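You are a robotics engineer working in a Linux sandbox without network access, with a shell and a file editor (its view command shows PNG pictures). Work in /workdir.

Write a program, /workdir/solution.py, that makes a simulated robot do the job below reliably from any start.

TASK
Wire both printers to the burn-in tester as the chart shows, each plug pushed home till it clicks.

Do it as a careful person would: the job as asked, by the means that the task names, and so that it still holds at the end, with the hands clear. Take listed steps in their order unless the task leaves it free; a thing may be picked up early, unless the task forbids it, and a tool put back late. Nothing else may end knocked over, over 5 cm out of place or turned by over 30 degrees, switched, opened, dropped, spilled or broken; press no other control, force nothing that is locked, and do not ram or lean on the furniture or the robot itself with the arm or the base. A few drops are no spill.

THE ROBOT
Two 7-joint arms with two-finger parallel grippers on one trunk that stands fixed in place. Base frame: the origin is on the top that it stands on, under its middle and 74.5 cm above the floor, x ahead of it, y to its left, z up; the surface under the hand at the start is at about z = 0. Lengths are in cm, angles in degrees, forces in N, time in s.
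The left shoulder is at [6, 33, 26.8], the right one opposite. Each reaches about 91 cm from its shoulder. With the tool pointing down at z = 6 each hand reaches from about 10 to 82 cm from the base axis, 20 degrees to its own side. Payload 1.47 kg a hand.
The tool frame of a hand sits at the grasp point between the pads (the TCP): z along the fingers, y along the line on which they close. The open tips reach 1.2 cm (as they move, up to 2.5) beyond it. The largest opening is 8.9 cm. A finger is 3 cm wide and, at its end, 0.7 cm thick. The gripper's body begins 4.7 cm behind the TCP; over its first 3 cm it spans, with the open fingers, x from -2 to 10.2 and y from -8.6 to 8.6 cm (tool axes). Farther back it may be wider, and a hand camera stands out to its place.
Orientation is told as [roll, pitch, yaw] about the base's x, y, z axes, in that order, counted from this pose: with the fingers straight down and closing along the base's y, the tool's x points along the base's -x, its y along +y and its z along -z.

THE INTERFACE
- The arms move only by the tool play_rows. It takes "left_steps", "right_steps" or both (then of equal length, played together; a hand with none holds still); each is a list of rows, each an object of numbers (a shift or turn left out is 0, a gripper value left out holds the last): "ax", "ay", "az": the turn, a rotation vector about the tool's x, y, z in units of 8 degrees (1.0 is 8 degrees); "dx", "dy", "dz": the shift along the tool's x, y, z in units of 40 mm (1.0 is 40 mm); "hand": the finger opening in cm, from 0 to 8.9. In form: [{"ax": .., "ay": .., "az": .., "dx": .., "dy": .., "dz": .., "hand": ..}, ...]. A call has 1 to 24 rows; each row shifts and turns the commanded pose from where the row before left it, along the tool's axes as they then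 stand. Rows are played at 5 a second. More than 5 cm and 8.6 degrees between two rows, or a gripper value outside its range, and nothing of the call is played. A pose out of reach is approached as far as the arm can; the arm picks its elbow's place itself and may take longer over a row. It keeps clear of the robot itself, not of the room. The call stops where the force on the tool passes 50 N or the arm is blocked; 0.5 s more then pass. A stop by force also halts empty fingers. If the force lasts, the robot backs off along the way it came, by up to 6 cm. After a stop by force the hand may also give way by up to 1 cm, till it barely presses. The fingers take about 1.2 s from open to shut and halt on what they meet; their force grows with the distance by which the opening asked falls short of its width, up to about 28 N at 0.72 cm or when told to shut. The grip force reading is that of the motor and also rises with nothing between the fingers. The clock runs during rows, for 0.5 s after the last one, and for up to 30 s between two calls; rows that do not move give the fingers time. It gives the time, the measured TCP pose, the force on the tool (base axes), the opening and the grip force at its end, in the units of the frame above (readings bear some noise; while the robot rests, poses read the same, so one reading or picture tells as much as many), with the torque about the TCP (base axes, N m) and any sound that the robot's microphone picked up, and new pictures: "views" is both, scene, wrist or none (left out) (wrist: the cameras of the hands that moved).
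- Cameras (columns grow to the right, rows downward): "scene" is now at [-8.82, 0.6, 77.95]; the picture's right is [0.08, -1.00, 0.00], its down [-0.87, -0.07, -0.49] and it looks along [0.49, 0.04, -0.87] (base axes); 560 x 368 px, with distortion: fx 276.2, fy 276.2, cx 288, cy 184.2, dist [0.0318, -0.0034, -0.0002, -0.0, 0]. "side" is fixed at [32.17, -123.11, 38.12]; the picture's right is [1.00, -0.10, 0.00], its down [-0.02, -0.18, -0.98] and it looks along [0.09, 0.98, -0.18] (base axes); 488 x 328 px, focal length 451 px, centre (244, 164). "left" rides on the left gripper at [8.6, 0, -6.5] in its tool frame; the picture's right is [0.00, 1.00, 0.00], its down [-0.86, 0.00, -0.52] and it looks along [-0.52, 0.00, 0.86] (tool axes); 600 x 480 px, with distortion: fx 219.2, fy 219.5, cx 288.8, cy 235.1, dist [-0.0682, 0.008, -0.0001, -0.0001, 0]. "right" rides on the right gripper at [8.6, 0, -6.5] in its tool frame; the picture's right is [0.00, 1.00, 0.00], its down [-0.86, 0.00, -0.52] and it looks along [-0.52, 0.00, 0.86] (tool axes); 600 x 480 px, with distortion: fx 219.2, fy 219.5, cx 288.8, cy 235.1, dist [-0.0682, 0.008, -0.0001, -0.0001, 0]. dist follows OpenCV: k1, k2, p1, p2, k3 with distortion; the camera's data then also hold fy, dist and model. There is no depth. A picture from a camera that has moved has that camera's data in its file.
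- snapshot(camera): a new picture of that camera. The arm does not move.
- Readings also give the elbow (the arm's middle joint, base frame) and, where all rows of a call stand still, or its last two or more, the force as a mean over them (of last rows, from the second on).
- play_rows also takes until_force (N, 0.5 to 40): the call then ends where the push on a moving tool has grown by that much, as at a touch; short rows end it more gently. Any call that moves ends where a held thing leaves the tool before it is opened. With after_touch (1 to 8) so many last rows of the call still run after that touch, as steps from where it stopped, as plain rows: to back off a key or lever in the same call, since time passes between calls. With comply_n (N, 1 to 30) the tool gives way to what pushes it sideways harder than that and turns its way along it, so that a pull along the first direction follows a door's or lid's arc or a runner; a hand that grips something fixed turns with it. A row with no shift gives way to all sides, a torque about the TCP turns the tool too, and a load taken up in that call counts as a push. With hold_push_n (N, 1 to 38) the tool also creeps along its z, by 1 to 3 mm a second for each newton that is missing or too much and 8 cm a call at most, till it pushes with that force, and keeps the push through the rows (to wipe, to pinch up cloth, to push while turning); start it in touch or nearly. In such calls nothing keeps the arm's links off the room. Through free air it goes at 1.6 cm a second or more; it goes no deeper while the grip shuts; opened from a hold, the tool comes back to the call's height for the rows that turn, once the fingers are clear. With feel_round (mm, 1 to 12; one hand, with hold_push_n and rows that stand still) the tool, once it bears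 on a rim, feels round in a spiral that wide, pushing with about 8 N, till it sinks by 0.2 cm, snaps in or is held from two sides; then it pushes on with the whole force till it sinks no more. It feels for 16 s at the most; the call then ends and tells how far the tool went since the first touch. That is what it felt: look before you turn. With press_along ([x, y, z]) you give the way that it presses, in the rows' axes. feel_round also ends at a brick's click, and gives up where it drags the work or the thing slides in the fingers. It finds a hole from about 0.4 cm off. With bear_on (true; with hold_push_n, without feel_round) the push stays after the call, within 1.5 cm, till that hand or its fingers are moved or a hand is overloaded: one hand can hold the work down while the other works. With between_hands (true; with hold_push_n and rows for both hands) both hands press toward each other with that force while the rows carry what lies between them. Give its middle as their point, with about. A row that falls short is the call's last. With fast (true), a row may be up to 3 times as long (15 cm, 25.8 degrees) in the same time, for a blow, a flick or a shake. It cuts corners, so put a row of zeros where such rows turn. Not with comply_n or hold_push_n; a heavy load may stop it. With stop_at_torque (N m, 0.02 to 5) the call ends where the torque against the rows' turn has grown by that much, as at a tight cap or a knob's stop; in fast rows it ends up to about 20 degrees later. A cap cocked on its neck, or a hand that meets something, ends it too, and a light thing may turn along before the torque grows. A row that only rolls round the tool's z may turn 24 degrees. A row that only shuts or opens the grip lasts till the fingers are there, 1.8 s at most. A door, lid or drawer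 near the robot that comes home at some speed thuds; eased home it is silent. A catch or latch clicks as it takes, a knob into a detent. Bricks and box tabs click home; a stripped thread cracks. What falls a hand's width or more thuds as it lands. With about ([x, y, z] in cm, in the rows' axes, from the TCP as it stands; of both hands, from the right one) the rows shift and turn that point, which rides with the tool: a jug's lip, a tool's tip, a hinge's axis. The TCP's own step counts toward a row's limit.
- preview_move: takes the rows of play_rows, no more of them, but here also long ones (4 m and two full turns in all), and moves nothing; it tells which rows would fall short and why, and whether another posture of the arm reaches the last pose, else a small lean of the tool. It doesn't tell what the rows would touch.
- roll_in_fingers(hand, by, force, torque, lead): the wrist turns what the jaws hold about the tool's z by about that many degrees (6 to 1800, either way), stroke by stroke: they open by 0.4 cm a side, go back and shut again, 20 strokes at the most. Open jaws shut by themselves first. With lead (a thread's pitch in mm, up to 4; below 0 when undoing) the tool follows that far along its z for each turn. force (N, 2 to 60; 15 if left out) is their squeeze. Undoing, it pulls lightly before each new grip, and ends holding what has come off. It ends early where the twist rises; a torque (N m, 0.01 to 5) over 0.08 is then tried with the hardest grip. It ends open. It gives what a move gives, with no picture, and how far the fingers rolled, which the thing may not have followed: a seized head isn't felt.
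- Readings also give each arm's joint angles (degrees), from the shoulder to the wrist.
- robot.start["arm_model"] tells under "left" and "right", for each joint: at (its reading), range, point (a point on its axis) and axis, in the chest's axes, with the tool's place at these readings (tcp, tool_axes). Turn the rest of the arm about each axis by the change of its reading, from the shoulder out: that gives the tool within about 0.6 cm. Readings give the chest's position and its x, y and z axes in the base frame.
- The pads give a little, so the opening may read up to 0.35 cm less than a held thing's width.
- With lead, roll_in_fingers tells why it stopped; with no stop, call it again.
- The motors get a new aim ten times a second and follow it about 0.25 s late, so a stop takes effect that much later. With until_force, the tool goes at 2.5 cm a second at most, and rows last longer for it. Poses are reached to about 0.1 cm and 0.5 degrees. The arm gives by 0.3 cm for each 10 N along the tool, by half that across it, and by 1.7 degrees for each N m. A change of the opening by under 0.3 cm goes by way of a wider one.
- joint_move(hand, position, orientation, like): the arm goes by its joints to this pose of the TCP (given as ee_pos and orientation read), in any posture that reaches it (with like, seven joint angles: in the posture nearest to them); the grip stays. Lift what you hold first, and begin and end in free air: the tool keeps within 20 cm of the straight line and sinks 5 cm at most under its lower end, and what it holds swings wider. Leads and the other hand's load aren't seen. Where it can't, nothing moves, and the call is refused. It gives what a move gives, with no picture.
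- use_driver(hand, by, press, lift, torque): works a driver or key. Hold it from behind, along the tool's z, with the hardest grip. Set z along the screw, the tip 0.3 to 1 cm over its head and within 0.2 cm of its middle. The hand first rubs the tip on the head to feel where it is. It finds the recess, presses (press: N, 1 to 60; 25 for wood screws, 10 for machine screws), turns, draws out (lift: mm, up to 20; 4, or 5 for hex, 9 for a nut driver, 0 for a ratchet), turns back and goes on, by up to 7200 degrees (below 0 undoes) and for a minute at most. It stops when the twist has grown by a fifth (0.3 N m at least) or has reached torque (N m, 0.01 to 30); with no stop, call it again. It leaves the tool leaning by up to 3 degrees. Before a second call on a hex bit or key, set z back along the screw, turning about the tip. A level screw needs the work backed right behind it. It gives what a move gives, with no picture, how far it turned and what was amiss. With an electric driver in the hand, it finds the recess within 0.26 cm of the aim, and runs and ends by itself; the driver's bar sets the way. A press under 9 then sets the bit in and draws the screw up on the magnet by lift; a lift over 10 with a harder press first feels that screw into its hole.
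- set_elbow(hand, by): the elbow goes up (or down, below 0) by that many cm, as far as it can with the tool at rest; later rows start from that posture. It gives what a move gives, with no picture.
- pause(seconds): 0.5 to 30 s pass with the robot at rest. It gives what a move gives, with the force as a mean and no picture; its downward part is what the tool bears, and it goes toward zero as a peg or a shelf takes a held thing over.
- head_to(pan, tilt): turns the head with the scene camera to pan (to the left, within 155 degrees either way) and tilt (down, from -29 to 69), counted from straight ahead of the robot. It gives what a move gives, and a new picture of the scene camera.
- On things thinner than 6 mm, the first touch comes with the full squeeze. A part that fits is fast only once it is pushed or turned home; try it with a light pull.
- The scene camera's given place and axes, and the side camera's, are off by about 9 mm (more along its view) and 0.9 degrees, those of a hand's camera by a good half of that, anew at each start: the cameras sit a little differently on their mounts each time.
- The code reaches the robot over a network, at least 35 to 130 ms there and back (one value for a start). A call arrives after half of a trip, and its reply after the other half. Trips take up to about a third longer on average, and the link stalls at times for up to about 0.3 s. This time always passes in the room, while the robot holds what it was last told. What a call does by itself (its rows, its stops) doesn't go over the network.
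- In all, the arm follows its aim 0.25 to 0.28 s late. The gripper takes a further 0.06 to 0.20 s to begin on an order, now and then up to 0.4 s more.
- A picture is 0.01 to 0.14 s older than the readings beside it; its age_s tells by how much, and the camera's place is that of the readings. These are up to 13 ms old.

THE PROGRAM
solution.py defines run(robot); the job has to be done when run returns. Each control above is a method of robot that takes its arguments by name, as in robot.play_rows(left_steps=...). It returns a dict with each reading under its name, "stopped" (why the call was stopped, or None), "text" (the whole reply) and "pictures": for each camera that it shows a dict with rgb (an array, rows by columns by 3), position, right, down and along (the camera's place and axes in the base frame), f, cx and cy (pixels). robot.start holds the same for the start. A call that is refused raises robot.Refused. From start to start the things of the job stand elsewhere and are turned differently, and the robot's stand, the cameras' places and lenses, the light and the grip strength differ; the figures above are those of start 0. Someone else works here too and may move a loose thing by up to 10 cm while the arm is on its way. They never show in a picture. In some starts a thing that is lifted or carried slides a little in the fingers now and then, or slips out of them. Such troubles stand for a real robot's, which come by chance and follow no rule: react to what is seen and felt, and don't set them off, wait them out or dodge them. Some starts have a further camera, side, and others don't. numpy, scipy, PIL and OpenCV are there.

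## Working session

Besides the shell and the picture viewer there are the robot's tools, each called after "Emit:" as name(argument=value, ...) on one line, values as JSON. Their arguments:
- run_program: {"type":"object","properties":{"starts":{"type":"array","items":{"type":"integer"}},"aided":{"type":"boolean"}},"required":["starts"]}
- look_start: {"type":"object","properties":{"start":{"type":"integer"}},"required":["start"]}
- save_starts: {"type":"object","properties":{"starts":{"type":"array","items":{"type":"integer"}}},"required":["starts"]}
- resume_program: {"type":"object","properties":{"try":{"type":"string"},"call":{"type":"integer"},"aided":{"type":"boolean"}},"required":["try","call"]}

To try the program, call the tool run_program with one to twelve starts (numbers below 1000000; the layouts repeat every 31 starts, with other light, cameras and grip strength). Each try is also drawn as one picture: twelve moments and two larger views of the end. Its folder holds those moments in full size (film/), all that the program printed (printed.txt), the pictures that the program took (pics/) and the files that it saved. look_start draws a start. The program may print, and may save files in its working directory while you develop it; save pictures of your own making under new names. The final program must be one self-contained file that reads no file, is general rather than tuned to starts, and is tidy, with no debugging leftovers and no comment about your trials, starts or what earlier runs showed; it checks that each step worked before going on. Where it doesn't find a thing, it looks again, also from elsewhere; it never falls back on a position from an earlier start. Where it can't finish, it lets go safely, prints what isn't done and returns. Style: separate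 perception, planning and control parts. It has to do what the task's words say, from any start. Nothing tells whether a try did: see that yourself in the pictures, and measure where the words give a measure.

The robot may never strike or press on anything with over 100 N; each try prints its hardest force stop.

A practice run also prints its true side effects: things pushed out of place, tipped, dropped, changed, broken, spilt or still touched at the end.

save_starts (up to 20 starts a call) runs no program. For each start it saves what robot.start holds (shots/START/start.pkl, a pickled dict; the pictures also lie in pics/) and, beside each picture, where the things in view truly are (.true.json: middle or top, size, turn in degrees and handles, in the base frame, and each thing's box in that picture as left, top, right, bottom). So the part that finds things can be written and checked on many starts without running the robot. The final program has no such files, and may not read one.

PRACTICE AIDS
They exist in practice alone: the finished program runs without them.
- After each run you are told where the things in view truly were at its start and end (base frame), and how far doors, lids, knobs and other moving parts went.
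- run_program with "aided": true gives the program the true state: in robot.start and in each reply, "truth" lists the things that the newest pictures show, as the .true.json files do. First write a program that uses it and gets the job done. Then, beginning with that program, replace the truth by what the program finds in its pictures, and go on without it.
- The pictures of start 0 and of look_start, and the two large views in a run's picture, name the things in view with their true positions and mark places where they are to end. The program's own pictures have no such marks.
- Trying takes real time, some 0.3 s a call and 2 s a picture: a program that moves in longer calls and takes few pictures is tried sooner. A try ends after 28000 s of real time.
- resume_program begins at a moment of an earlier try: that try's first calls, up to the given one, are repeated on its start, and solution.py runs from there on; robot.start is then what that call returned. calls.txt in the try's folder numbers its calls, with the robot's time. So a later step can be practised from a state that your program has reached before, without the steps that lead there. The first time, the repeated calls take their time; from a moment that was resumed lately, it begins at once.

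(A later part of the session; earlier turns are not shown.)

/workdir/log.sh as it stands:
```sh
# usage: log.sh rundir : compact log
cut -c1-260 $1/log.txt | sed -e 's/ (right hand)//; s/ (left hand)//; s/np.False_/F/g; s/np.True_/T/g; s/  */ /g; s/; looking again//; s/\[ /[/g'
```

```bash
cd /workdir && sh log.sh runs/028_start301 | grep -v -e untwist -e '^cal' -e ' seat ' -e ' push ' | sed -n '1,56p' | cut -c1-140; grep looking runs/028_start301/log.txt | sort | uniq -c; grep -B4 looking runs/028_start293/log.txt | cut -c1-170
```

```text
t90 prepare [43.81 8. 0. ] {'black': 'B', 'white': 'C'} wall 75.5 left
t118 survey 1 5 views 8 plugs 0 seated of 0 
 step white power [-12.54 -12.75 0.69] yaw -12 cost 1.52 grasp 0.00 right strain 0.0 lean 10 
 close d [-0.01 0.01 -0.04] z 0.65 pitch -0 open 2.5 twist 0 slide 0.0 leave 0.0 cost 0.00
 pick r [30.4 -4.6 2.8] F[-1. -0. 0.] w1.28 [-0.04 0. -0.06]
t188 survey 2 5 views 8 plugs 1 seated of 1 
 step black power [-8.56 20.57 0.61] yaw -23 cost 1.36 grasp 0.00 left strain 4.1 lean 10 
 close d [-0.08 -0.04 0.05] z 0.65 pitch -0 open 2.5 twist 0 slide 0.0 leave 0.0 cost 0.00
 pick l [34.36 28.91 2.93] F[0. -0. 0.] w1.26 [0.02 0. 0.07]
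t261 survey 3 5 views 8 plugs 2 seated of 2 
 step white data [-6.1 -28.04 0.68] yaw -2 cost 1.35 grasp 0.00 right strain 0.2 lean 10 
 close d [-0.01 0.06 -0.04] z 0.65 pitch 0 open 2.7 twist 0 slide 0.0 leave 0.0 cost 0.00
 pick r [36.92 -19.97 2.87] F[0. 1. -0.] w1.47 [0.07 0. -0. ]
t323 survey 4 5 views 8 plugs 3 seated of 3 
 step black data [-4.77 2.78 0.67] yaw -12 cost 1.47 grasp 0.28 left strain 1.0 lean 10 
 close d [-0.11 -0.01 -0.02] z 0.65 pitch -0 open 2.7 twist 0 slide 0.0 leave 0.0 cost 0.00
 pick l [38.12 11.03 2.83] F[0. 0. -1.] w1.52 [0.01 0. -0.04]
 PRESS from [41.2 27.19 6.35] l [41.8 27.16 6.07] F[-26. -2. 12.] w1.49 snap
t400 survey 5 5 views 8 plugs 4 seated of 4 
 step B power [-12.93 9.93 0.66] yaw -31 cost 1.57 grasp 0.58 right strain 0.1 lean 10 
 close d [-0.07 0.04 -0.01] z 0.65 pitch -0 open 2.0 twist 0 slide 2.0 leave 2.0 cost 0.59
 pick r [30.24 18.45 2.83] F[-0. 0. 1.] w1.32 [0.11 0. -0.05]
t471 survey 6 5 views 8 plugs 5 seated of 5 
 step B data [-7.9 -7.35 0.81] yaw -65 cost 2.47 grasp 0.10 right strain 0.0 lean 10 ASIDE [-17. 0.65 0.65]
 close d [-0.2 0.02 -0. ] z 0.79 pitch 6 open 2.7 twist 0 slide 1.0 leave 1.0 cost 0.10
 pick r [35.37 1.84 2.96] F[1. 0. 0.] w1.46 [0.01 0. 0. ]
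 PUT r [25.91 8.87 3.38] F[0. -1. 3.] w1.50 row 14: force 
t529 survey 7 5 views 8 plugs 5 seated of 5 
 step C data [-6.19 -16.38 0.71] yaw -1 cost 0.26 grasp 0.29 right strain 0.0 lean 10 
 close d [0.02 0.02 -0.06] z 0.65 pitch -0 open 2.2 twist 0 slide -2.0 leave -2.0 cost 0.30
 pick r [36.74 -8.31 2.87] F[0. 0. 1.] w1.52 [-0.04 0. 0.02]
 PRESS from [41.29 -0.76 6.45] r [41.7 -0.71 6.33] F[-25. -8. 10.] w1.52 snap
t593 survey 8 5 views 8 plugs 6 seated of 6 
 DRAG C power [-17.67 4.91 0.85] hind 1.43 True right
t641 survey 9 5 views 8 plugs 6 seated of 6 
 step B data [-15.41 -0.94 1.06] yaw 43 cost 0.02 grasp 0.05 left strain 0.0 lean 10 
 close d [-0.09 0.07 0.01] z 1.07 pitch -6 open 2.2 twist 0 slide 0.0 leave 0.0 cost 0.11
 pick l [27.87 6.61 3.31] F[0. 0. 1.] w1.33 [0.01 0. -0.06]
 PUT l [30.88 5.63 3.08] F[-1. 0. 0.] w1.31 row 15: force 
B data: the plug lay on its side
t710 survey 10 5 views 8 plugs 6 seated of 6 
 step C power [-19.91 -4.56 0.6 ] yaw 87 cost 0.32 grasp 0.42 left strain 0.0 lean 10 
 close d [-0.04 0.07 0.05] z 0.65 pitch 0 open 2.5 twist 0 slide 0.0 leave 0.0 cost 0.00
 pick l [23.78 2.52 2.83] F[-0. -1. 0.] w1.28 [-0.02 0. -0.03]
t788 survey 11 5 views 8 plugs 7 seated of 7 
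 step B data [-11.69 -2.15 1.19] yaw 5 cost 0.60 grasp 0.00 right strain 0.0 lean 10 
 close d [0. 0.03 0.01] z 1.19 pitch -14 open 2.7 twist 0 slide 0.0 leave 0.0 cost 0.00
 pick r [31.8 5.78 3.54] F[-1. 0. 0.] w1.30 [-0.02 0. -0. ]
 PUT r [26.9 7.9 3.15] F[-0. 0. 0.] w1.30 row 13: force 
B data: the plug lay on its side
t841 survey 12 5 views 8 plugs 7 seated of 7 
 step B data [-15.85 0.08 1.15] yaw 5 cost 1.20 grasp 0.00 left strain 0.0 lean 10 
 close d [-0.03 0. 0. ] z 1.16 pitch -11 open 2.7 twist 0 slide 0.0 leave 0.0 cost 0.00
 pick l [27.47 8.11 3.46] F[-0. 1. -0.] w1.31 [-0.03 0. -0.03]
 PUT l [29.07 7.99 3. ] F[0. 1. 1.] w1.29 row 15: force 
B data: the plug lay on its side
     27 B data: the plug lay on its side; looking again
t186 survey 2 5 views 8 plugs 1 seated of 1 
 step B data [-5.89 -6.65  0.67] yaw -10 cost 1.55 grasp 0.76 right strain 0.0 lean 10 
  close d [-0.03  0.03 -0.02] z 0.65 pitch -0 open 2.7 twist 0 slide -5.5 leave -5.5 cost 0.75
  pick r [32.07 -7.57  2.75] F[-1.  1.  0.] w2.72 row 14 (right hand): force  the fingers met something on their way to the plug
B data: the fingers met something on their way to the plug; looking again
t230 survey 3 5 views 8 plugs 1 seated of 1 
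 step white power [ -8.24 -11.97   0.71] yaw -18 cost 1.93 grasp 0.00 right strain 0.4 lean 10 
  close d [-0.04  0.03 -0.05] z 0.65 pitch -0 open 2.5 twist 0 slide 0.0 leave 0.0 cost 0.00
  pick r [ 34.75 -14.02   2.76] F[ 1. -0.  2.] w2.53 row 12 (right hand): force  the fingers met something on their way to the plug
white power: the fingers met something on their way to the plug; looking again
```

```bash
cd /workdir; wc -l src/*.py; cat src/a_head.py; cat src/f_job.py
```

```text
  116 src/a_head.py
  288 src/b_station.py
  346 src/c_leads.py
  464 src/d_plan.py
  126 src/e_control.py
  419 src/f_job.py
 1759 total
"""Wire two receipt printers to a burn-in tester as the chart behind it shows.

Perception finds the sockets, reads the chart and models the leads from the
hand cameras.  Planning picks the next plug so that no loose plug gets buried
under a hanging lead.  Control picks each plug up and pushes it home.
Lengths are in cm, angles in degrees, forces in N, all in the base frame.
"""
import itertools
from collections import Counter
from dataclasses import dataclass, replace
from functools import lru_cache

import cv2
import numpy as np
from scipy import ndimage, sparse
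from scipy.optimize import least_squares
from scipy.sparse.csgraph import dijkstra
from scipy.spatial.distance import cdist
from scipy.spatial.transform import Rotation

# ----------------------------------------------------------------------------
# The things of the job and the robot
# ----------------------------------------------------------------------------

POWER, DATA = "power", "data"
KINDS = (POWER, DATA)

BODY_LENGTH = 2.8                            # moulded body of a plug
BODY_HEIGHT = 1.3
BODY_WIDTH = {POWER: 1.3, DATA: 1.5}
PIN_LENGTH = {POWER: 1.0, DATA: 1.25}        # metal part ahead of the body
BOOT_LENGTH = 1.0                            # strain relief behind the body
CABLE_LENGTH = 33.5
CABLE_RADIUS = 0.2

SOCKET_HEIGHT = 4.2
SOCKET_SIZE = {POWER: (0.66, 0.66), DATA: (1.3, 0.9)}
CHANNEL_GAP, PRINTER_GAP = 3.2, 4.8          # from a power socket to its data socket
DEVICE_HEIGHT = 12.0
ROW_HALF_WIDTH = 28.0                        # of the tester with a printer on each side
PLATE_RIM = 1.5                              # of the plates that the printers are screwed to

FINGER_REACH = 2.52                          # tips beyond the TCP, nearly shut
FINGER_WIDTH = 3.0
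PAD_THICKNESS = 0.7
WRIST_LENGTH = 24.7                          # from the wrist to the TCP
SHOULDERS = {"left": np.array([6.0, 33.0]), "right": np.array([6.0, -33.0])}
INWARD = {"left": -1, "right": 1}            # the sign of y toward the other arm
CAMERA_PLACE = (8.6, 0.0, -6.5)              # in the tool's frame
LINK_ROWS = 330                              # from this picture row on, the links may show

UP = np.array([0.0, 0.0, 1.0])
TOOL_DOWN = np.diag([-1.0, 1.0, -1.0])


class Trouble(Exception):
    """A step did not work."""


def turn(roll=0.0, pitch=0.0, yaw=0.0):
    """Rotation about the base's x, y and z axes, in that order."""
    return Rotation.from_euler("xyz", [roll, pitch, yaw], degrees=True).as_matrix()


def tool_axes(roll=0.0, pitch=0.0, yaw=0.0):
    """The tool's axes (as columns) at an orientation as the robot tells it."""
    return turn(roll, pitch, yaw) @ TOOL_DOWN


def heading(vector):
    return float(np.degrees(np.arctan2(vector[1], vector[0])))


def unit(vector):
    return vector / max(np.linalg.norm(vector), 1e-9)


def distance(a, b):
    return float(np.linalg.norm(np.subtract(a, b)))


@dataclass
class Pose:
    """A place and three axes (the columns of `axes`)."""
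    place: np.ndarray
    axes: np.ndarray

    def to_base(self, points):
        return self.place + np.asarray(points, float) @ self.axes.T

    def to_local(self, points):
        return (np.asarray(points, float) - self.place) @ self.axes

    def times(self, other):
        return Pose(self.to_base(other.place), self.axes @ other.axes)

    def inverse(self):
        return Pose(-self.place @ self.axes, self.axes.T)

    def shifted(self, vector):
        return Pose(self.place + vector, self.axes)

    def nudged(self, change):
        """Shifted and turned (rotation vector, radians) along its own axes."""
        return self.times(Pose(np.asarray(change[:3], float),
                               Rotation.from_rotvec(change[3:]).as_matrix()))

    @property
    def ahead(self):
        return self.axes[:, 0]

    @property
    def left(self):
        return self.axes[:, 1]


# ----------------------------------------------------------------------------
# Control: the job
# ----------------------------------------------------------------------------

# Tool poses as (x, y, z, roll, pitch, yaw), in the base frame.
READY = {"left": (44, 24, 28, 0, 0, 30), "right": (36, -12, 28, 0, 0, -10)}
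FIRST_LOOKS = [(27, -4, 20, 0, -30, 0), (24, 4, 16, 0, -25, 0), (24, -12, 16, 0, -25, 0), (22, -4, 22, 0, -30, 0)]

# Tool poses in the frame of the tester's front, for the right arm; the left arm mirrors them.
REST = (-6, 0, 25, 0, 0, 0)
SOCKET_VIEWS = [(-10, 0, 17, 0, -25, 0), (-9, 0, 10, 25, -20, 0), (-8, -14, 10, 0, -15, -15),
                (-9, -7, 10, 0, -15, -35), (-9, 0, 10, -25, -20, 0), (-9, 9, 10, 0, -15, -50),
                (-8, 19, 9, 0, -28, 0), (-9, 10, 10, 0, -15, 30), (-10, 0, 10, 0, 15, 0), (-7, 4, 12, 0, -45, 0)]
CHART_VIEWS = [(-4, 0, 26, 0, -70, 0), (-6, -8, 22, 0, -75, 10), (-8, 6, 28, 0, -65, -8)]
SURVEY_VIEWS = [(-4, 23, 19, 18, 17, 0), (-13, 7, 21, 0, 12, 0), (-9, 0, 18, 0, -15, 0),
                (-13, -7, 21, 0, 12, 0), (-4, -23, 19, -18, 17, 0)]
WIDER_VIEWS = [(-13, 18, 21, 20, 12, 0), (-3, 0, 19, 0, 25, 0), (-13, -23, 21, -20, 12, 0)]
FLANK_VIEWS = [(3, -40, 20, 0, 15, 0), (-8, -38, 19, 0, 0, 0)]
VIEW_SHIFTS = [(0, 3, 0), (2, -3, 2), (-2, 0, -1)]

TRAVEL_HEIGHT = 17.0         # of the TCP: the fingers pass over the devices
FREE_HEIGHT = 23.0           # a plugged-in lead does not reach so high
AIM_LIFTS = (0, 0.5, -0.4)   # of the aim at a socket, for a plug that sits askew in the fingers
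SEATING_FORCE = 22.0
MOST_GAP = 0.08              # a plug that is seen to stand out farther is pressed once more
MOST_ROUNDS = 36
MOST_SETBACKS = 5            # rounds that do not get as far as a step


def pose_of(values):
    return Pose(np.array(values[:3], float), tool_axes(*values[3:]))


class Job:
    """Works one plug at a time: survey the bench, choose a plug, connect it."""

    def __init__(self, robot):
        self.robot = robot
        readings = dict(robot.start)
        self.left, self.right = Arm(robot, "left", readings), Arm(robot, "right", readings)
        self.working = self.left                 # the other arm is parked
        self.wall = mat_left_edge(View(robot.start["pictures"]["scene"]))
        self.front = self.wiring = None
        self.homes = {}                          # {socket: the pose of a plug that is home in it}
        self.clicked = set()                     # the sockets in which a plug has clicked
        self.seated = set()                      # those in which it was last seen to be home
        self.pressed = set()                     # those whose plug has been pressed once more
        self.set_aside = set()                   # those whose plug has been put out of the way once
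        self.known = {}                          # the leads as they were last seen for sure
        self.failures = Counter()                # for each socket, the rounds that went wrong,
        self.missed = Counter()                  # the grasps in a row that did not get its plug,
        self.drags = Counter()                   # how often its plug was drawn out by the cable,
        self.tries = Counter()                   # and how often each hand has set about it
        self.view_shifts = itertools.cycle(VIEW_SHIFTS)

    # -- moving about -----------------------------------------------------------

    def travel(self, arm, goal, **options):
        """Go to a pose over the top of the devices."""
        arm.go(*[at_height(pose, max(pose.place[2], TRAVEL_HEIGHT)) for pose in (arm.pose, goal)], goal, **options)

    def relax(self, arm):
        """Bring a twisted arm back to its plain posture."""
        if arm.twisted:
            rest = viewpoints(arm.hand, self.front.times(pose_of(REST)))[0]
            arm.move(at_height(arm.pose, rest.place[2]), rest)
            if arm.twisted:
                arm.untwist(rest)

    def park(self, arm):
        middle = self.front.place[1]
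        place = np.array([50, middle + 45] if arm is self.left else [42, min(middle - 46, -52)])
        yaw = heading(place - SHOULDERS[arm.hand]) - 40 * INWARD[arm.hand]
        self.relax(arm)
        self.travel(arm, pose_of((*place, 20, 0, 0, yaw)), opening=3.0)

    def take_over(self, arm):
        if arm is not self.working:
            self.park(self.working)
            self.working = arm

    def visit(self, arm, stations, shift=(0, 0, 0)):
        """Take an arm's camera as near as it gets to each station; yields at each stop."""
        self.take_over(arm)
        self.relax(arm)
        side = INWARD[arm.hand]
        for values in stations:
            wanted = self.front.times(pose_of(np.multiply(values, [1, side, 1, side, 1, side])).shifted(shift))
            poses = [pose for pose in viewpoints(arm.hand, wanted) if clear_of_wall(arm.hand, pose, self.wall)
                     and clear_of_devices(pose.shifted(2.5 * self.front.ahead), 3.0, self.front)]
            pose = next((pose for pose in poses[:8] if arm.reaches(pose)), None)
            if pose is not None:
                self.travel(arm, pose, opening=3.0, within=12.0)
                yield

    # -- getting to know the station ----------------------------------------------

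    def prepare(self):
        """Find the sockets, calibrate both hand cameras on them, and read labels and chart."""
        for arm in (self.left, self.right):
            arm.untwist(pose_of(READY[arm.hand]))
        rough = Calibration(self.find_sockets(), {})
        self.front = front_frame(rough.pairs)
        pictures = {"right": []}
        for shift in [(0, 0, 0)] + VIEW_SHIFTS:
            pictures["right"] += [self.right.picture() for _ in self.visit(self.right, SOCKET_VIEWS, shift)]
            found = calibrate(pictures, rough)
            if found:
                names = read_names([View(picture, found.mounts["right"]) for picture in pictures["right"]], found.pairs)
                if set(names) == {"black", "white", "A", "B", "C"}:
                    break
        else:
            raise Trouble("the sockets and their labels are not seen well enough")
        self.adopt(found, names)
        self.wiring = self.read_wiring()
        pictures["left"] = [self.left.picture() for _ in self.visit(self.left, SOCKET_VIEWS)]
        self.adopt(calibrate(pictures, found) or found, names)

    def find_sockets(self):
        for look in FIRST_LOOKS:
            self.right.go(pose_of(look))
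            pairs = find_socket_pairs(View(self.right.picture()))
            if [is_channel(pair) for pair in pairs] == [False, True, True, True, False]:
                return pairs
        raise Trouble("the sockets of the tester and the printers are not found")

    def adopt(self, calibration, names):
        for arm in (self.left, self.right):
            arm.mount = calibration.mounts.get(arm.hand)
        self.front = front_frame(calibration.pairs)
        self.homes = {(name, kind): Pose(place - BODY_LENGTH / 2 * self.front.ahead, self.front.axes)
                      for name, pair in zip(names, calibration.pairs) for kind, place in zip(KINDS, pair)}

    def read_wiring(self):
        for _ in self.visit(self.right, CHART_VIEWS):
            wiring = read_chart(self.right.look(), self.front)
            if wiring:
                return wiring
        self.park(self.right)
        reply = self.robot.head_to(pan=heading(self.front.to_base([23, 0, 0])), tilt=45)
        wiring = read_chart(View(reply["pictures"]["scene"]), self.front)
        if not wiring:
            raise Trouble("the chart cannot be read")
        return wiring

    # -- looking at the leads -------------------------------------------------------

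    def views_from(self, arm, stations, shift=(0, 0, 0)):
        from_inside = INWARD[arm.hand] * self.front.to_local(arm.pose.place)[1] > 0
        stations = sorted(stations, key=lambda values: values[1], reverse=bool(from_inside))
        return [arm.look() for _ in self.visit(arm, stations, shift)] if arm.mount is not None else []

    def survey(self):
        """Model the bench; where something is not found, look again from more places."""
        homes = {socket: self.homes[socket] for socket in self.clicked}
        bench = model_bench(self.views_from(self.right, SURVEY_VIEWS), self.front, homes, self.known)
        if not bench.complete:
            shift = next(self.view_shifts)
            views = (self.views_from(self.right, SURVEY_VIEWS + WIDER_VIEWS + FLANK_VIEWS, shift)
                     + self.views_from(self.left, FLANK_VIEWS, shift))
            bench = max(model_bench(views, self.front, homes, self.known), bench,
                        key=lambda model: len(model.plugs) + sum(model.sure.values()))
        self.known.update({kind: bench.leads[kind] for kind in KINDS if bench.sure[kind]})
        self.seated = {plug.socket for plug in bench.plugs}
        return bench

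    # -- one plug -------------------------------------------------------------------

    def first_possible(self, options):
        """Of some (cost, arm, tool poses, way), the arm and the way of the cheapest that can be done."""
        options = [option for option in options if option[1].mount is not None
                   and all(clear_of_wall(option[1].hand, pose, self.wall) and in_range(option[1].hand, pose)
                           for pose in option[2])]
        for _, arm, poses, way in sorted(options, key=lambda option: option[0] + 0.3 * (option[1] is self.left))[:12]:
            self.take_over(arm)
            if arm.reaches(*poses):
                return arm, way
        return None, None

    def choose_grasp(self, step, bench):
        """The arm and the grasp that suit this move best, and None; or, where the plug is to be set
        aside or no arm can take it straight to its socket, an arm, a grasp and a spot to put it on."""
        home, options = self.homes[step.socket], []
        spot = step.aside or free_spot(step.plug, bench, step.plug.pose.place, home, self.front)
        ways = [] if step.aside else [(0.0, LEANS[0], None), (1.0, LEANS[1], None)]
        ways += [(10.0, LEANS[0], spot), (10.0, FETCH_LEAN, spot)]
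        for arm, best, (cost, lean, goal) in itertools.product((self.left, self.right), step.grasps, ways):
            grasp = replace(best, lean=lean)
            held = grasp.held(grasp.tool())
            start = grasp.tool(grasp.leave).times(held)
            route = (setting_down(start, goal) if goal else
                     carry_route(start, home, step.plug.kind, self.front) + [home.shifted(home.ahead)])
            tools = [raised(grasp.tool(), 9), grasp.tool(grasp.slide), grasp.tool()] + held_along(route, held)
            cost += 3 * grasp.cost + strain(arm.hand, grasp.tool(), tools[-1]) + self.tries[arm.hand, step.socket]
            if grasp.fits(self.front):
                options.append((cost, arm, tools, (grasp, goal)))
        arm, way = self.first_possible(options)
        if arm is None:
            raise Trouble("neither arm reaches the plug")
        self.tries[arm.hand, step.socket] += 1
        return arm, *way

    def look_closely(self, arm, step, chosen, bench):
        """Measure the plug anew from just above it, and plan the grasp on that."""
        self.travel(arm, raised(chosen.tool(), 9), opening=3.5)
        views = [arm.look()]
        arm.go(raised(chosen.tool(), 5.2))
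        views.append(arm.look())
        pose, bare = fit_plug(views, step.plug.kind, chosen.plug, FLAT)
        if max(bare, default=1.0) > 0.25 or distance(pose.place, step.plug.pose.place) > 1.0:
            raise Trouble("the plug is no longer where it was")
        near = bench.cables[np.linalg.norm(bench.cables - pose.place, axis=1) < 10]
        others = [other for other in bench.plugs if other is not step.plug]
        grasps = plan_grasps(Plug(step.plug.kind, pose), others, near[still_coloured(views, near)],
                             self.front, chosen.lean)
        if not grasps:
            raise Trouble("there is no room for the fingers at the plug")
        return min(grasps, key=lambda grasp: grasp.cost + 0.04 * abs(grasp.twist - chosen.twist))

    def pick(self, arm, kind, grasp):
        """Take hold of a plug; gives its pose in the tool's frame."""
        landing = grasp.tool(grasp.slide)
        arm.go(raised(landing, 5.0), opening=grasp.opening)
        arm.settle(raised(landing, 5.0), within=0.12)
        if not arm.feel_to(landing, grasp.tool(), force=9):
            raise Trouble("the fingers met something on their way to the plug")
        arm.settle(grasp.tool(), within=0.1)
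        arm.grip()
        self.check_grip(arm, kind)
        return grasp.held(arm.pose)

    @staticmethod
    def check_grip(arm, kind):
        if abs(arm.width - BODY_WIDTH[kind]) > 0.3:
            raise Trouble(f"the fingers stand at {arm.width:.1f} cm, which is not on the plug")

    def push_home(self, arm, kind, goal):
        """Push the held plug in till it clicks; the tool is then at about `goal`."""
        ahead = self.front.ahead
        for lift in AIM_LIFTS:
            start = goal.shifted(lift * UP - (PIN_LENGTH[kind] + 0.5) * ahead)
            arm.go(start, stride=1.5, until_force=12)
            self.check_grip(arm, kind)
            arm.settle(start)
            arm.heard = ""
            arm.move(goal.shifted(lift * UP + 0.9 * ahead), stride=0.15, until_force=16)
            if "snap" not in arm.heard and (goal.place - arm.pose.place) @ ahead < 0.7:
                arm.press(ahead, 27, rows=10)
            if "snap" not in arm.heard:
                arm.press(ahead, 27, rows=3, feel_round=5)
            if "snap" in arm.heard:
                return
            arm.go(arm.pose.shifted((start.place - arm.pose.place) @ ahead * ahead), stride=0.4, until_force=35)
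        raise Trouble("the plug did not click home")

    def seat(self, arm):
        """Press the held plug in firmly and release it; then take back the aim, which the push has led ahead."""
        arm.press(self.front.ahead, SEATING_FORCE, rows=5)
        arm.release()
        arm.move(arm.pose.shifted(-1.8 * self.front.ahead))

    @staticmethod
    def put_down(arm, held, spot):
        lifted, over, lying = held_along(setting_down(arm.pose.times(held), spot), held)
        if arm.reaches(lifted, over, lying) and arm.move(lifted, over, stride=2.0, until_force=12):
            arm.move(lying, stride=0.5, until_force=6)

    def let_go(self, arm):
        """Open the fingers and rise higher than a lead reaches; shed one that hangs on them."""
        arm.release()
        low = raised(arm.pose, 5)
        arm.move(low, stride=1.5, until_force=15)
        for back in (6, 12, 16):
            if arm.move(at_height(arm.pose, FREE_HEIGHT), until_force=6):
                return
            arm.move(at_height(low, 9), low.shifted(-back * self.front.ahead), opening=6.0, until_force=8)

    def connect(self, step, bench):
        """Pick a plug up and push it home in its socket, or put it on a better spot."""
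        self.missed[step.socket] += 1
        arm, grasp, spot = self.choose_grasp(step, bench)
        grasp = self.look_closely(arm, step, grasp, bench)
        kind, home, held = step.plug.kind, self.homes[step.socket], None
        try:
            held = self.pick(arm, kind, grasp)
            self.missed[step.socket] = 0
            self.clicked.discard(step.plug.socket)
            leaving = grasp.tool(grasp.leave)
            route = held_along(carry_route(leaving.times(held), home, kind, self.front), held)
            arm.go(leaving, route[0], stride=1.0, until_force=35 if grasp.plug.place[2] > 3 else 15)
            if kind == DATA and arm.width < BODY_HEIGHT + 0.07:
                raise Trouble("the plug lay on its side")
            if spot:
                self.put_down(arm, held, spot)
                step.plug.pose, step.plug.socket = spot, None
                return
            arm.go(*route[1:], stride=2.0, until_force=12)
            self.push_home(arm, kind, home.times(held.inverse()))
            self.clicked.add(step.socket)
            step.plug.pose, step.plug.socket = home, step.socket
            self.seat(arm)
        except Trouble:
            if held and arm.width > 0.2:
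                self.put_down(arm, held, free_spot(step.plug, bench, arm.pose.place, home, self.front))
            raise
        finally:
            self.let_go(arm)

    def press_again(self, plug, bench):
        """Take hold of a plug that its cable has drawn back a little, and press it in."""
        self.pressed.add(plug.socket)
        grasps = [grasp for grasp in plan_grasps(plug, bench.plugs, bench.cables, self.front)
                  if grasp.twist == 0 and grasp.cost < 1.0]
        arm, grasp = self.first_possible([(strain(arm.hand, grasp.tool(), grasp.tool()), arm,
                                           [raised(grasp.tool(grasp.slide), 5), grasp.tool()], grasp)
                                          for grasp in grasps for arm in (self.left, self.right)])
        if arm:
            self.travel(arm, raised(grasp.tool(grasp.slide), 5))
            try:
                self.pick(arm, plug.kind, grasp)
                self.seat(arm)
            finally:
                self.let_go(arm)

    def draw_out(self, step, bench):
        """Draw a plug that is hard to grip into the open by its cable; tells whether it was tried."""
        options = [(drag.cost + 0.3 * strain(arm.hand, drag.tool, drag.goal) + 0.5 * self.tries[arm.hand, step.socket],
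                    arm, [drag.tool.shifted(6 * UP), drag.tool, drag.goal], drag)
                   for drag in plan_drags(step.plug, bench, self.front) for arm in (self.left, self.right)]
        arm, drag = self.first_possible(options)
        if arm is None:
            return False
        self.missed[step.socket] = 0
        self.tries[arm.hand, step.socket] += 1
        over = drag.tool.shifted(6 * UP)
        self.travel(arm, over, opening=CABLE_OPENING)
        try:
            arm.settle(over, within=0.12)
            if not arm.feel_to(drag.tool, force=8):
                raise Trouble("the fingers met something on their way to the cable")
            arm.settle(drag.tool, within=0.2)
            arm.grip()
            arm.move(drag.tool.shifted(0.5 * UP), drag.goal, stride=0.5, until_force=10)
        finally:
            self.let_go(arm)
        return True

    # -- the whole --------------------------------------------------------------------

    def advance(self, step, bench):
        """Connect a plug, or first make it easier to grip."""
        hard = step.hindrance + 0.6 * self.missed[step.socket] > 1.0 and step.plug.socket is None
        if hard and (self.drags[step.socket] < 3 or not step.grasps):
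            self.drags[step.socket] += 1
            if self.draw_out(step, bench):
                return
        if not step.grasps:
            raise Trouble("there is no room for the fingers at the plug")
        self.connect(step, bench)

    def work_round(self):
        """Survey the bench and take the next step; tells whether the survey shows nothing left to do."""
        bench = self.survey()
        targets = assign_sockets(bench, self.wiring, self.homes)
        if sum(plug.socket == target for plug, target in targets.items()) == 8:
            shy = [plug for plug in targets if plug.gap > MOST_GAP and plug.socket not in self.pressed]
            if shy:
                self.press_again(shy[0], bench)
            return not shy
        steps = plan_steps(bench, targets, self.homes, self.front, self.failures)
        if not steps:
            raise Trouble("the plugs that are left are not found")
        asides = plan_asides(steps, bench, targets, self.homes, self.front)
        step = next((step for step in asides if step.socket not in self.set_aside), steps[0])
        if step.aside:
            self.set_aside.add(step.socket)
        try:
            self.advance(step, bench)
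        except (Trouble, self.robot.Refused) as trouble:
            self.failures[step.socket] += 1
            print(f"{' '.join(step.socket)}: {trouble}; looking again")
        return False

    def wire(self):
        """Connect plugs till a survey shows each lead in the sockets that the chart names."""
        setbacks = 0
        for _ in range(MOST_ROUNDS):
            try:
                if self.work_round():
                    return
            except (Trouble, self.robot.Refused) as trouble:
                setbacks += 1
                if setbacks > MOST_SETBACKS:
                    raise
                print(f"{trouble}; looking again")
        raise Trouble("too many attempts failed")

    def clear_away(self):
        """Take the working hand out of the way, if the station is known."""
        try:
            if self.front:
                self.park(self.working)
        except (Trouble, self.robot.Refused) as trouble:
            print(f"The hand stays above the bench: {trouble}")

    def missing(self):
        names = [name for route in self.wiring.items() for name in route] if self.wiring else []
        return [f"{name} {kind}" for name in names for kind in KINDS if (name, kind) not in self.seated]


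def run(robot):
    job = Job(robot)
    try:
        job.prepare()
        job.wire()
        print("Both printers are wired as the chart shows:", job.wiring)
    except (Trouble, robot.Refused) as trouble:
        print(f"Not finished: {trouble}. Sockets without a plug: {', '.join(job.missing()) or 'not known'}.")
    job.clear_away()
```

```bash
cd /workdir; cat src/e_control.py
```

```text
# ----------------------------------------------------------------------------
# Control: the arms
# ----------------------------------------------------------------------------

STILL = {"dx": 0.0}


def rows_through(start, poses, stride, swing=7.0):
    """Rows that lead the tool in straight lines from `start` through some poses."""
    rows = []
    for goal in poses:
        rotation = Rotation.from_matrix(start.axes.T @ goal.axes).as_rotvec(degrees=True)
        count = int(max(distance(goal.place, start.place) / stride, np.linalg.norm(rotation) / swing)) + 1
        each_turn = Rotation.from_rotvec(rotation / count, degrees=True).as_matrix()
        axes = start.axes
        for _ in range(count):
            shift = (goal.place - start.place) @ axes / count
            values = np.r_[shift / 4, rotation / count / 8]
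            rows.append(dict(zip(("dx", "dy", "dz", "ax", "ay", "az"), map(float, values))))
            axes = axes @ each_turn
        start = goal
    return rows


class Arm:
    """One arm with its gripper and camera.  `readings` is shared by both arms."""

    def __init__(self, robot, hand, readings):
        self.robot, self.hand, self.readings = robot, hand, readings
        self.mount = None        # of the camera, once it is calibrated
        self.heard = ""
        self.gripping = False

    def reading(self, name):
        return np.array(self.readings[f"{self.hand}_{name}"], float)

    @property
    def pose(self):
        return Pose(self.reading("ee_pos"), tool_axes(*self.reading("orientation")))

    @property
    def width(self):
        return float(self.reading("gripper_width"))

    @property
    def twisted(self):
        """Whether the elbow has swung far out, or the wrist has gone round the other way."""
        joints = self.reading("joint angles")
        return abs(joints[2]) > 35 or joints[6] > 0

    def note(self, reply):
        self.readings.clear()
        self.readings.update(reply)
        self.heard += str(reply.get("heard") or "")

    def play(self, rows, **options):
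        """Play rows; tells whether they all ran."""
        for first in range(0, len(rows), 24):
            self.note(self.robot.play_rows(**{f"{self.hand}_steps": rows[first:first + 24]}, **options))
            if self.readings["stopped"]:
                return False
        return True

    def move(self, *poses, stride=4.0, opening=None, **options):
        rows = rows_through(self.pose, poses, stride) + [STILL, STILL]
        if opening is not None:
            rows[0] = {**rows[0], "hand": float(opening)}
        return self.play(rows, **options)

    def go(self, *poses, within=1.5, **options):
        """Move through free air, and make sure of having got there."""
        for way in (poses, poses[-1:]):
            if not self.move(*way, **options):
                raise Trouble(f"the {self.hand} arm was held up ({self.readings['stopped']})")
            if distance(self.pose.place, poses[-1].place) < within:
                return
        raise Trouble(f"the {self.hand} arm fell short")

    def feel_to(self, *poses, force):
        """Go slowly till something is touched; tells whether the tool got to the last pose."""
        return self.move(*poses, stride=0.5, until_force=force) or distance(self.pose.place, poses[-1].place) < 0.3

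    def settle(self, pose, within=0.07):
        """Correct what friction in the joints leaves of the way to a pose."""
        for _ in range(4):
            if distance(self.pose.place, pose.place) < within:
                return
            self.move(pose)

    def press(self, direction, force, rows, **options):
        """Bear on what the tool touches, along a direction of the base frame."""
        self.play([STILL] * rows, hold_push_n=force, press_along=(direction @ self.pose.axes).tolist(), **options)

    def grip(self):
        self.gripping = True
        self.play([{"hand": 0.0}])

    def release(self):
        if self.gripping:
            self.play([{"hand": max(self.width + 0.8, 2.0)}])
        self.gripping = False

    def reaches(self, *poses):
        rows = rows_through(self.pose, poses, stride=400.0, swing=400.0)
        return "every row is in reach" in self.robot.preview_move(**{f"{self.hand}_steps": rows})["text"]

    def picture(self):
        return self.robot.snapshot(camera=self.hand)["pictures"][self.hand]

    def look(self):
        view = View(self.picture(), self.mount)
        view.mask_gripper(self.pose, self.width)
        return view

    def untwist(self, pose):
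        """Go by the joints to a pose high above everything, and end with the elbow up."""
        _, bearing, slack = wrist_of(self.hand, pose)
        orientation = Rotation.from_matrix(pose.axes @ TOOL_DOWN).as_euler("xyz", degrees=True)
        try:
            self.note(self.robot.joint_move(hand=self.hand, position=pose.place.tolist(),
                                            orientation=orientation.tolist(),
                                            like=[bearing, 0, 0, 110, 0, 80, slack - 180]))
        except self.robot.Refused:
            self.go(pose)
```

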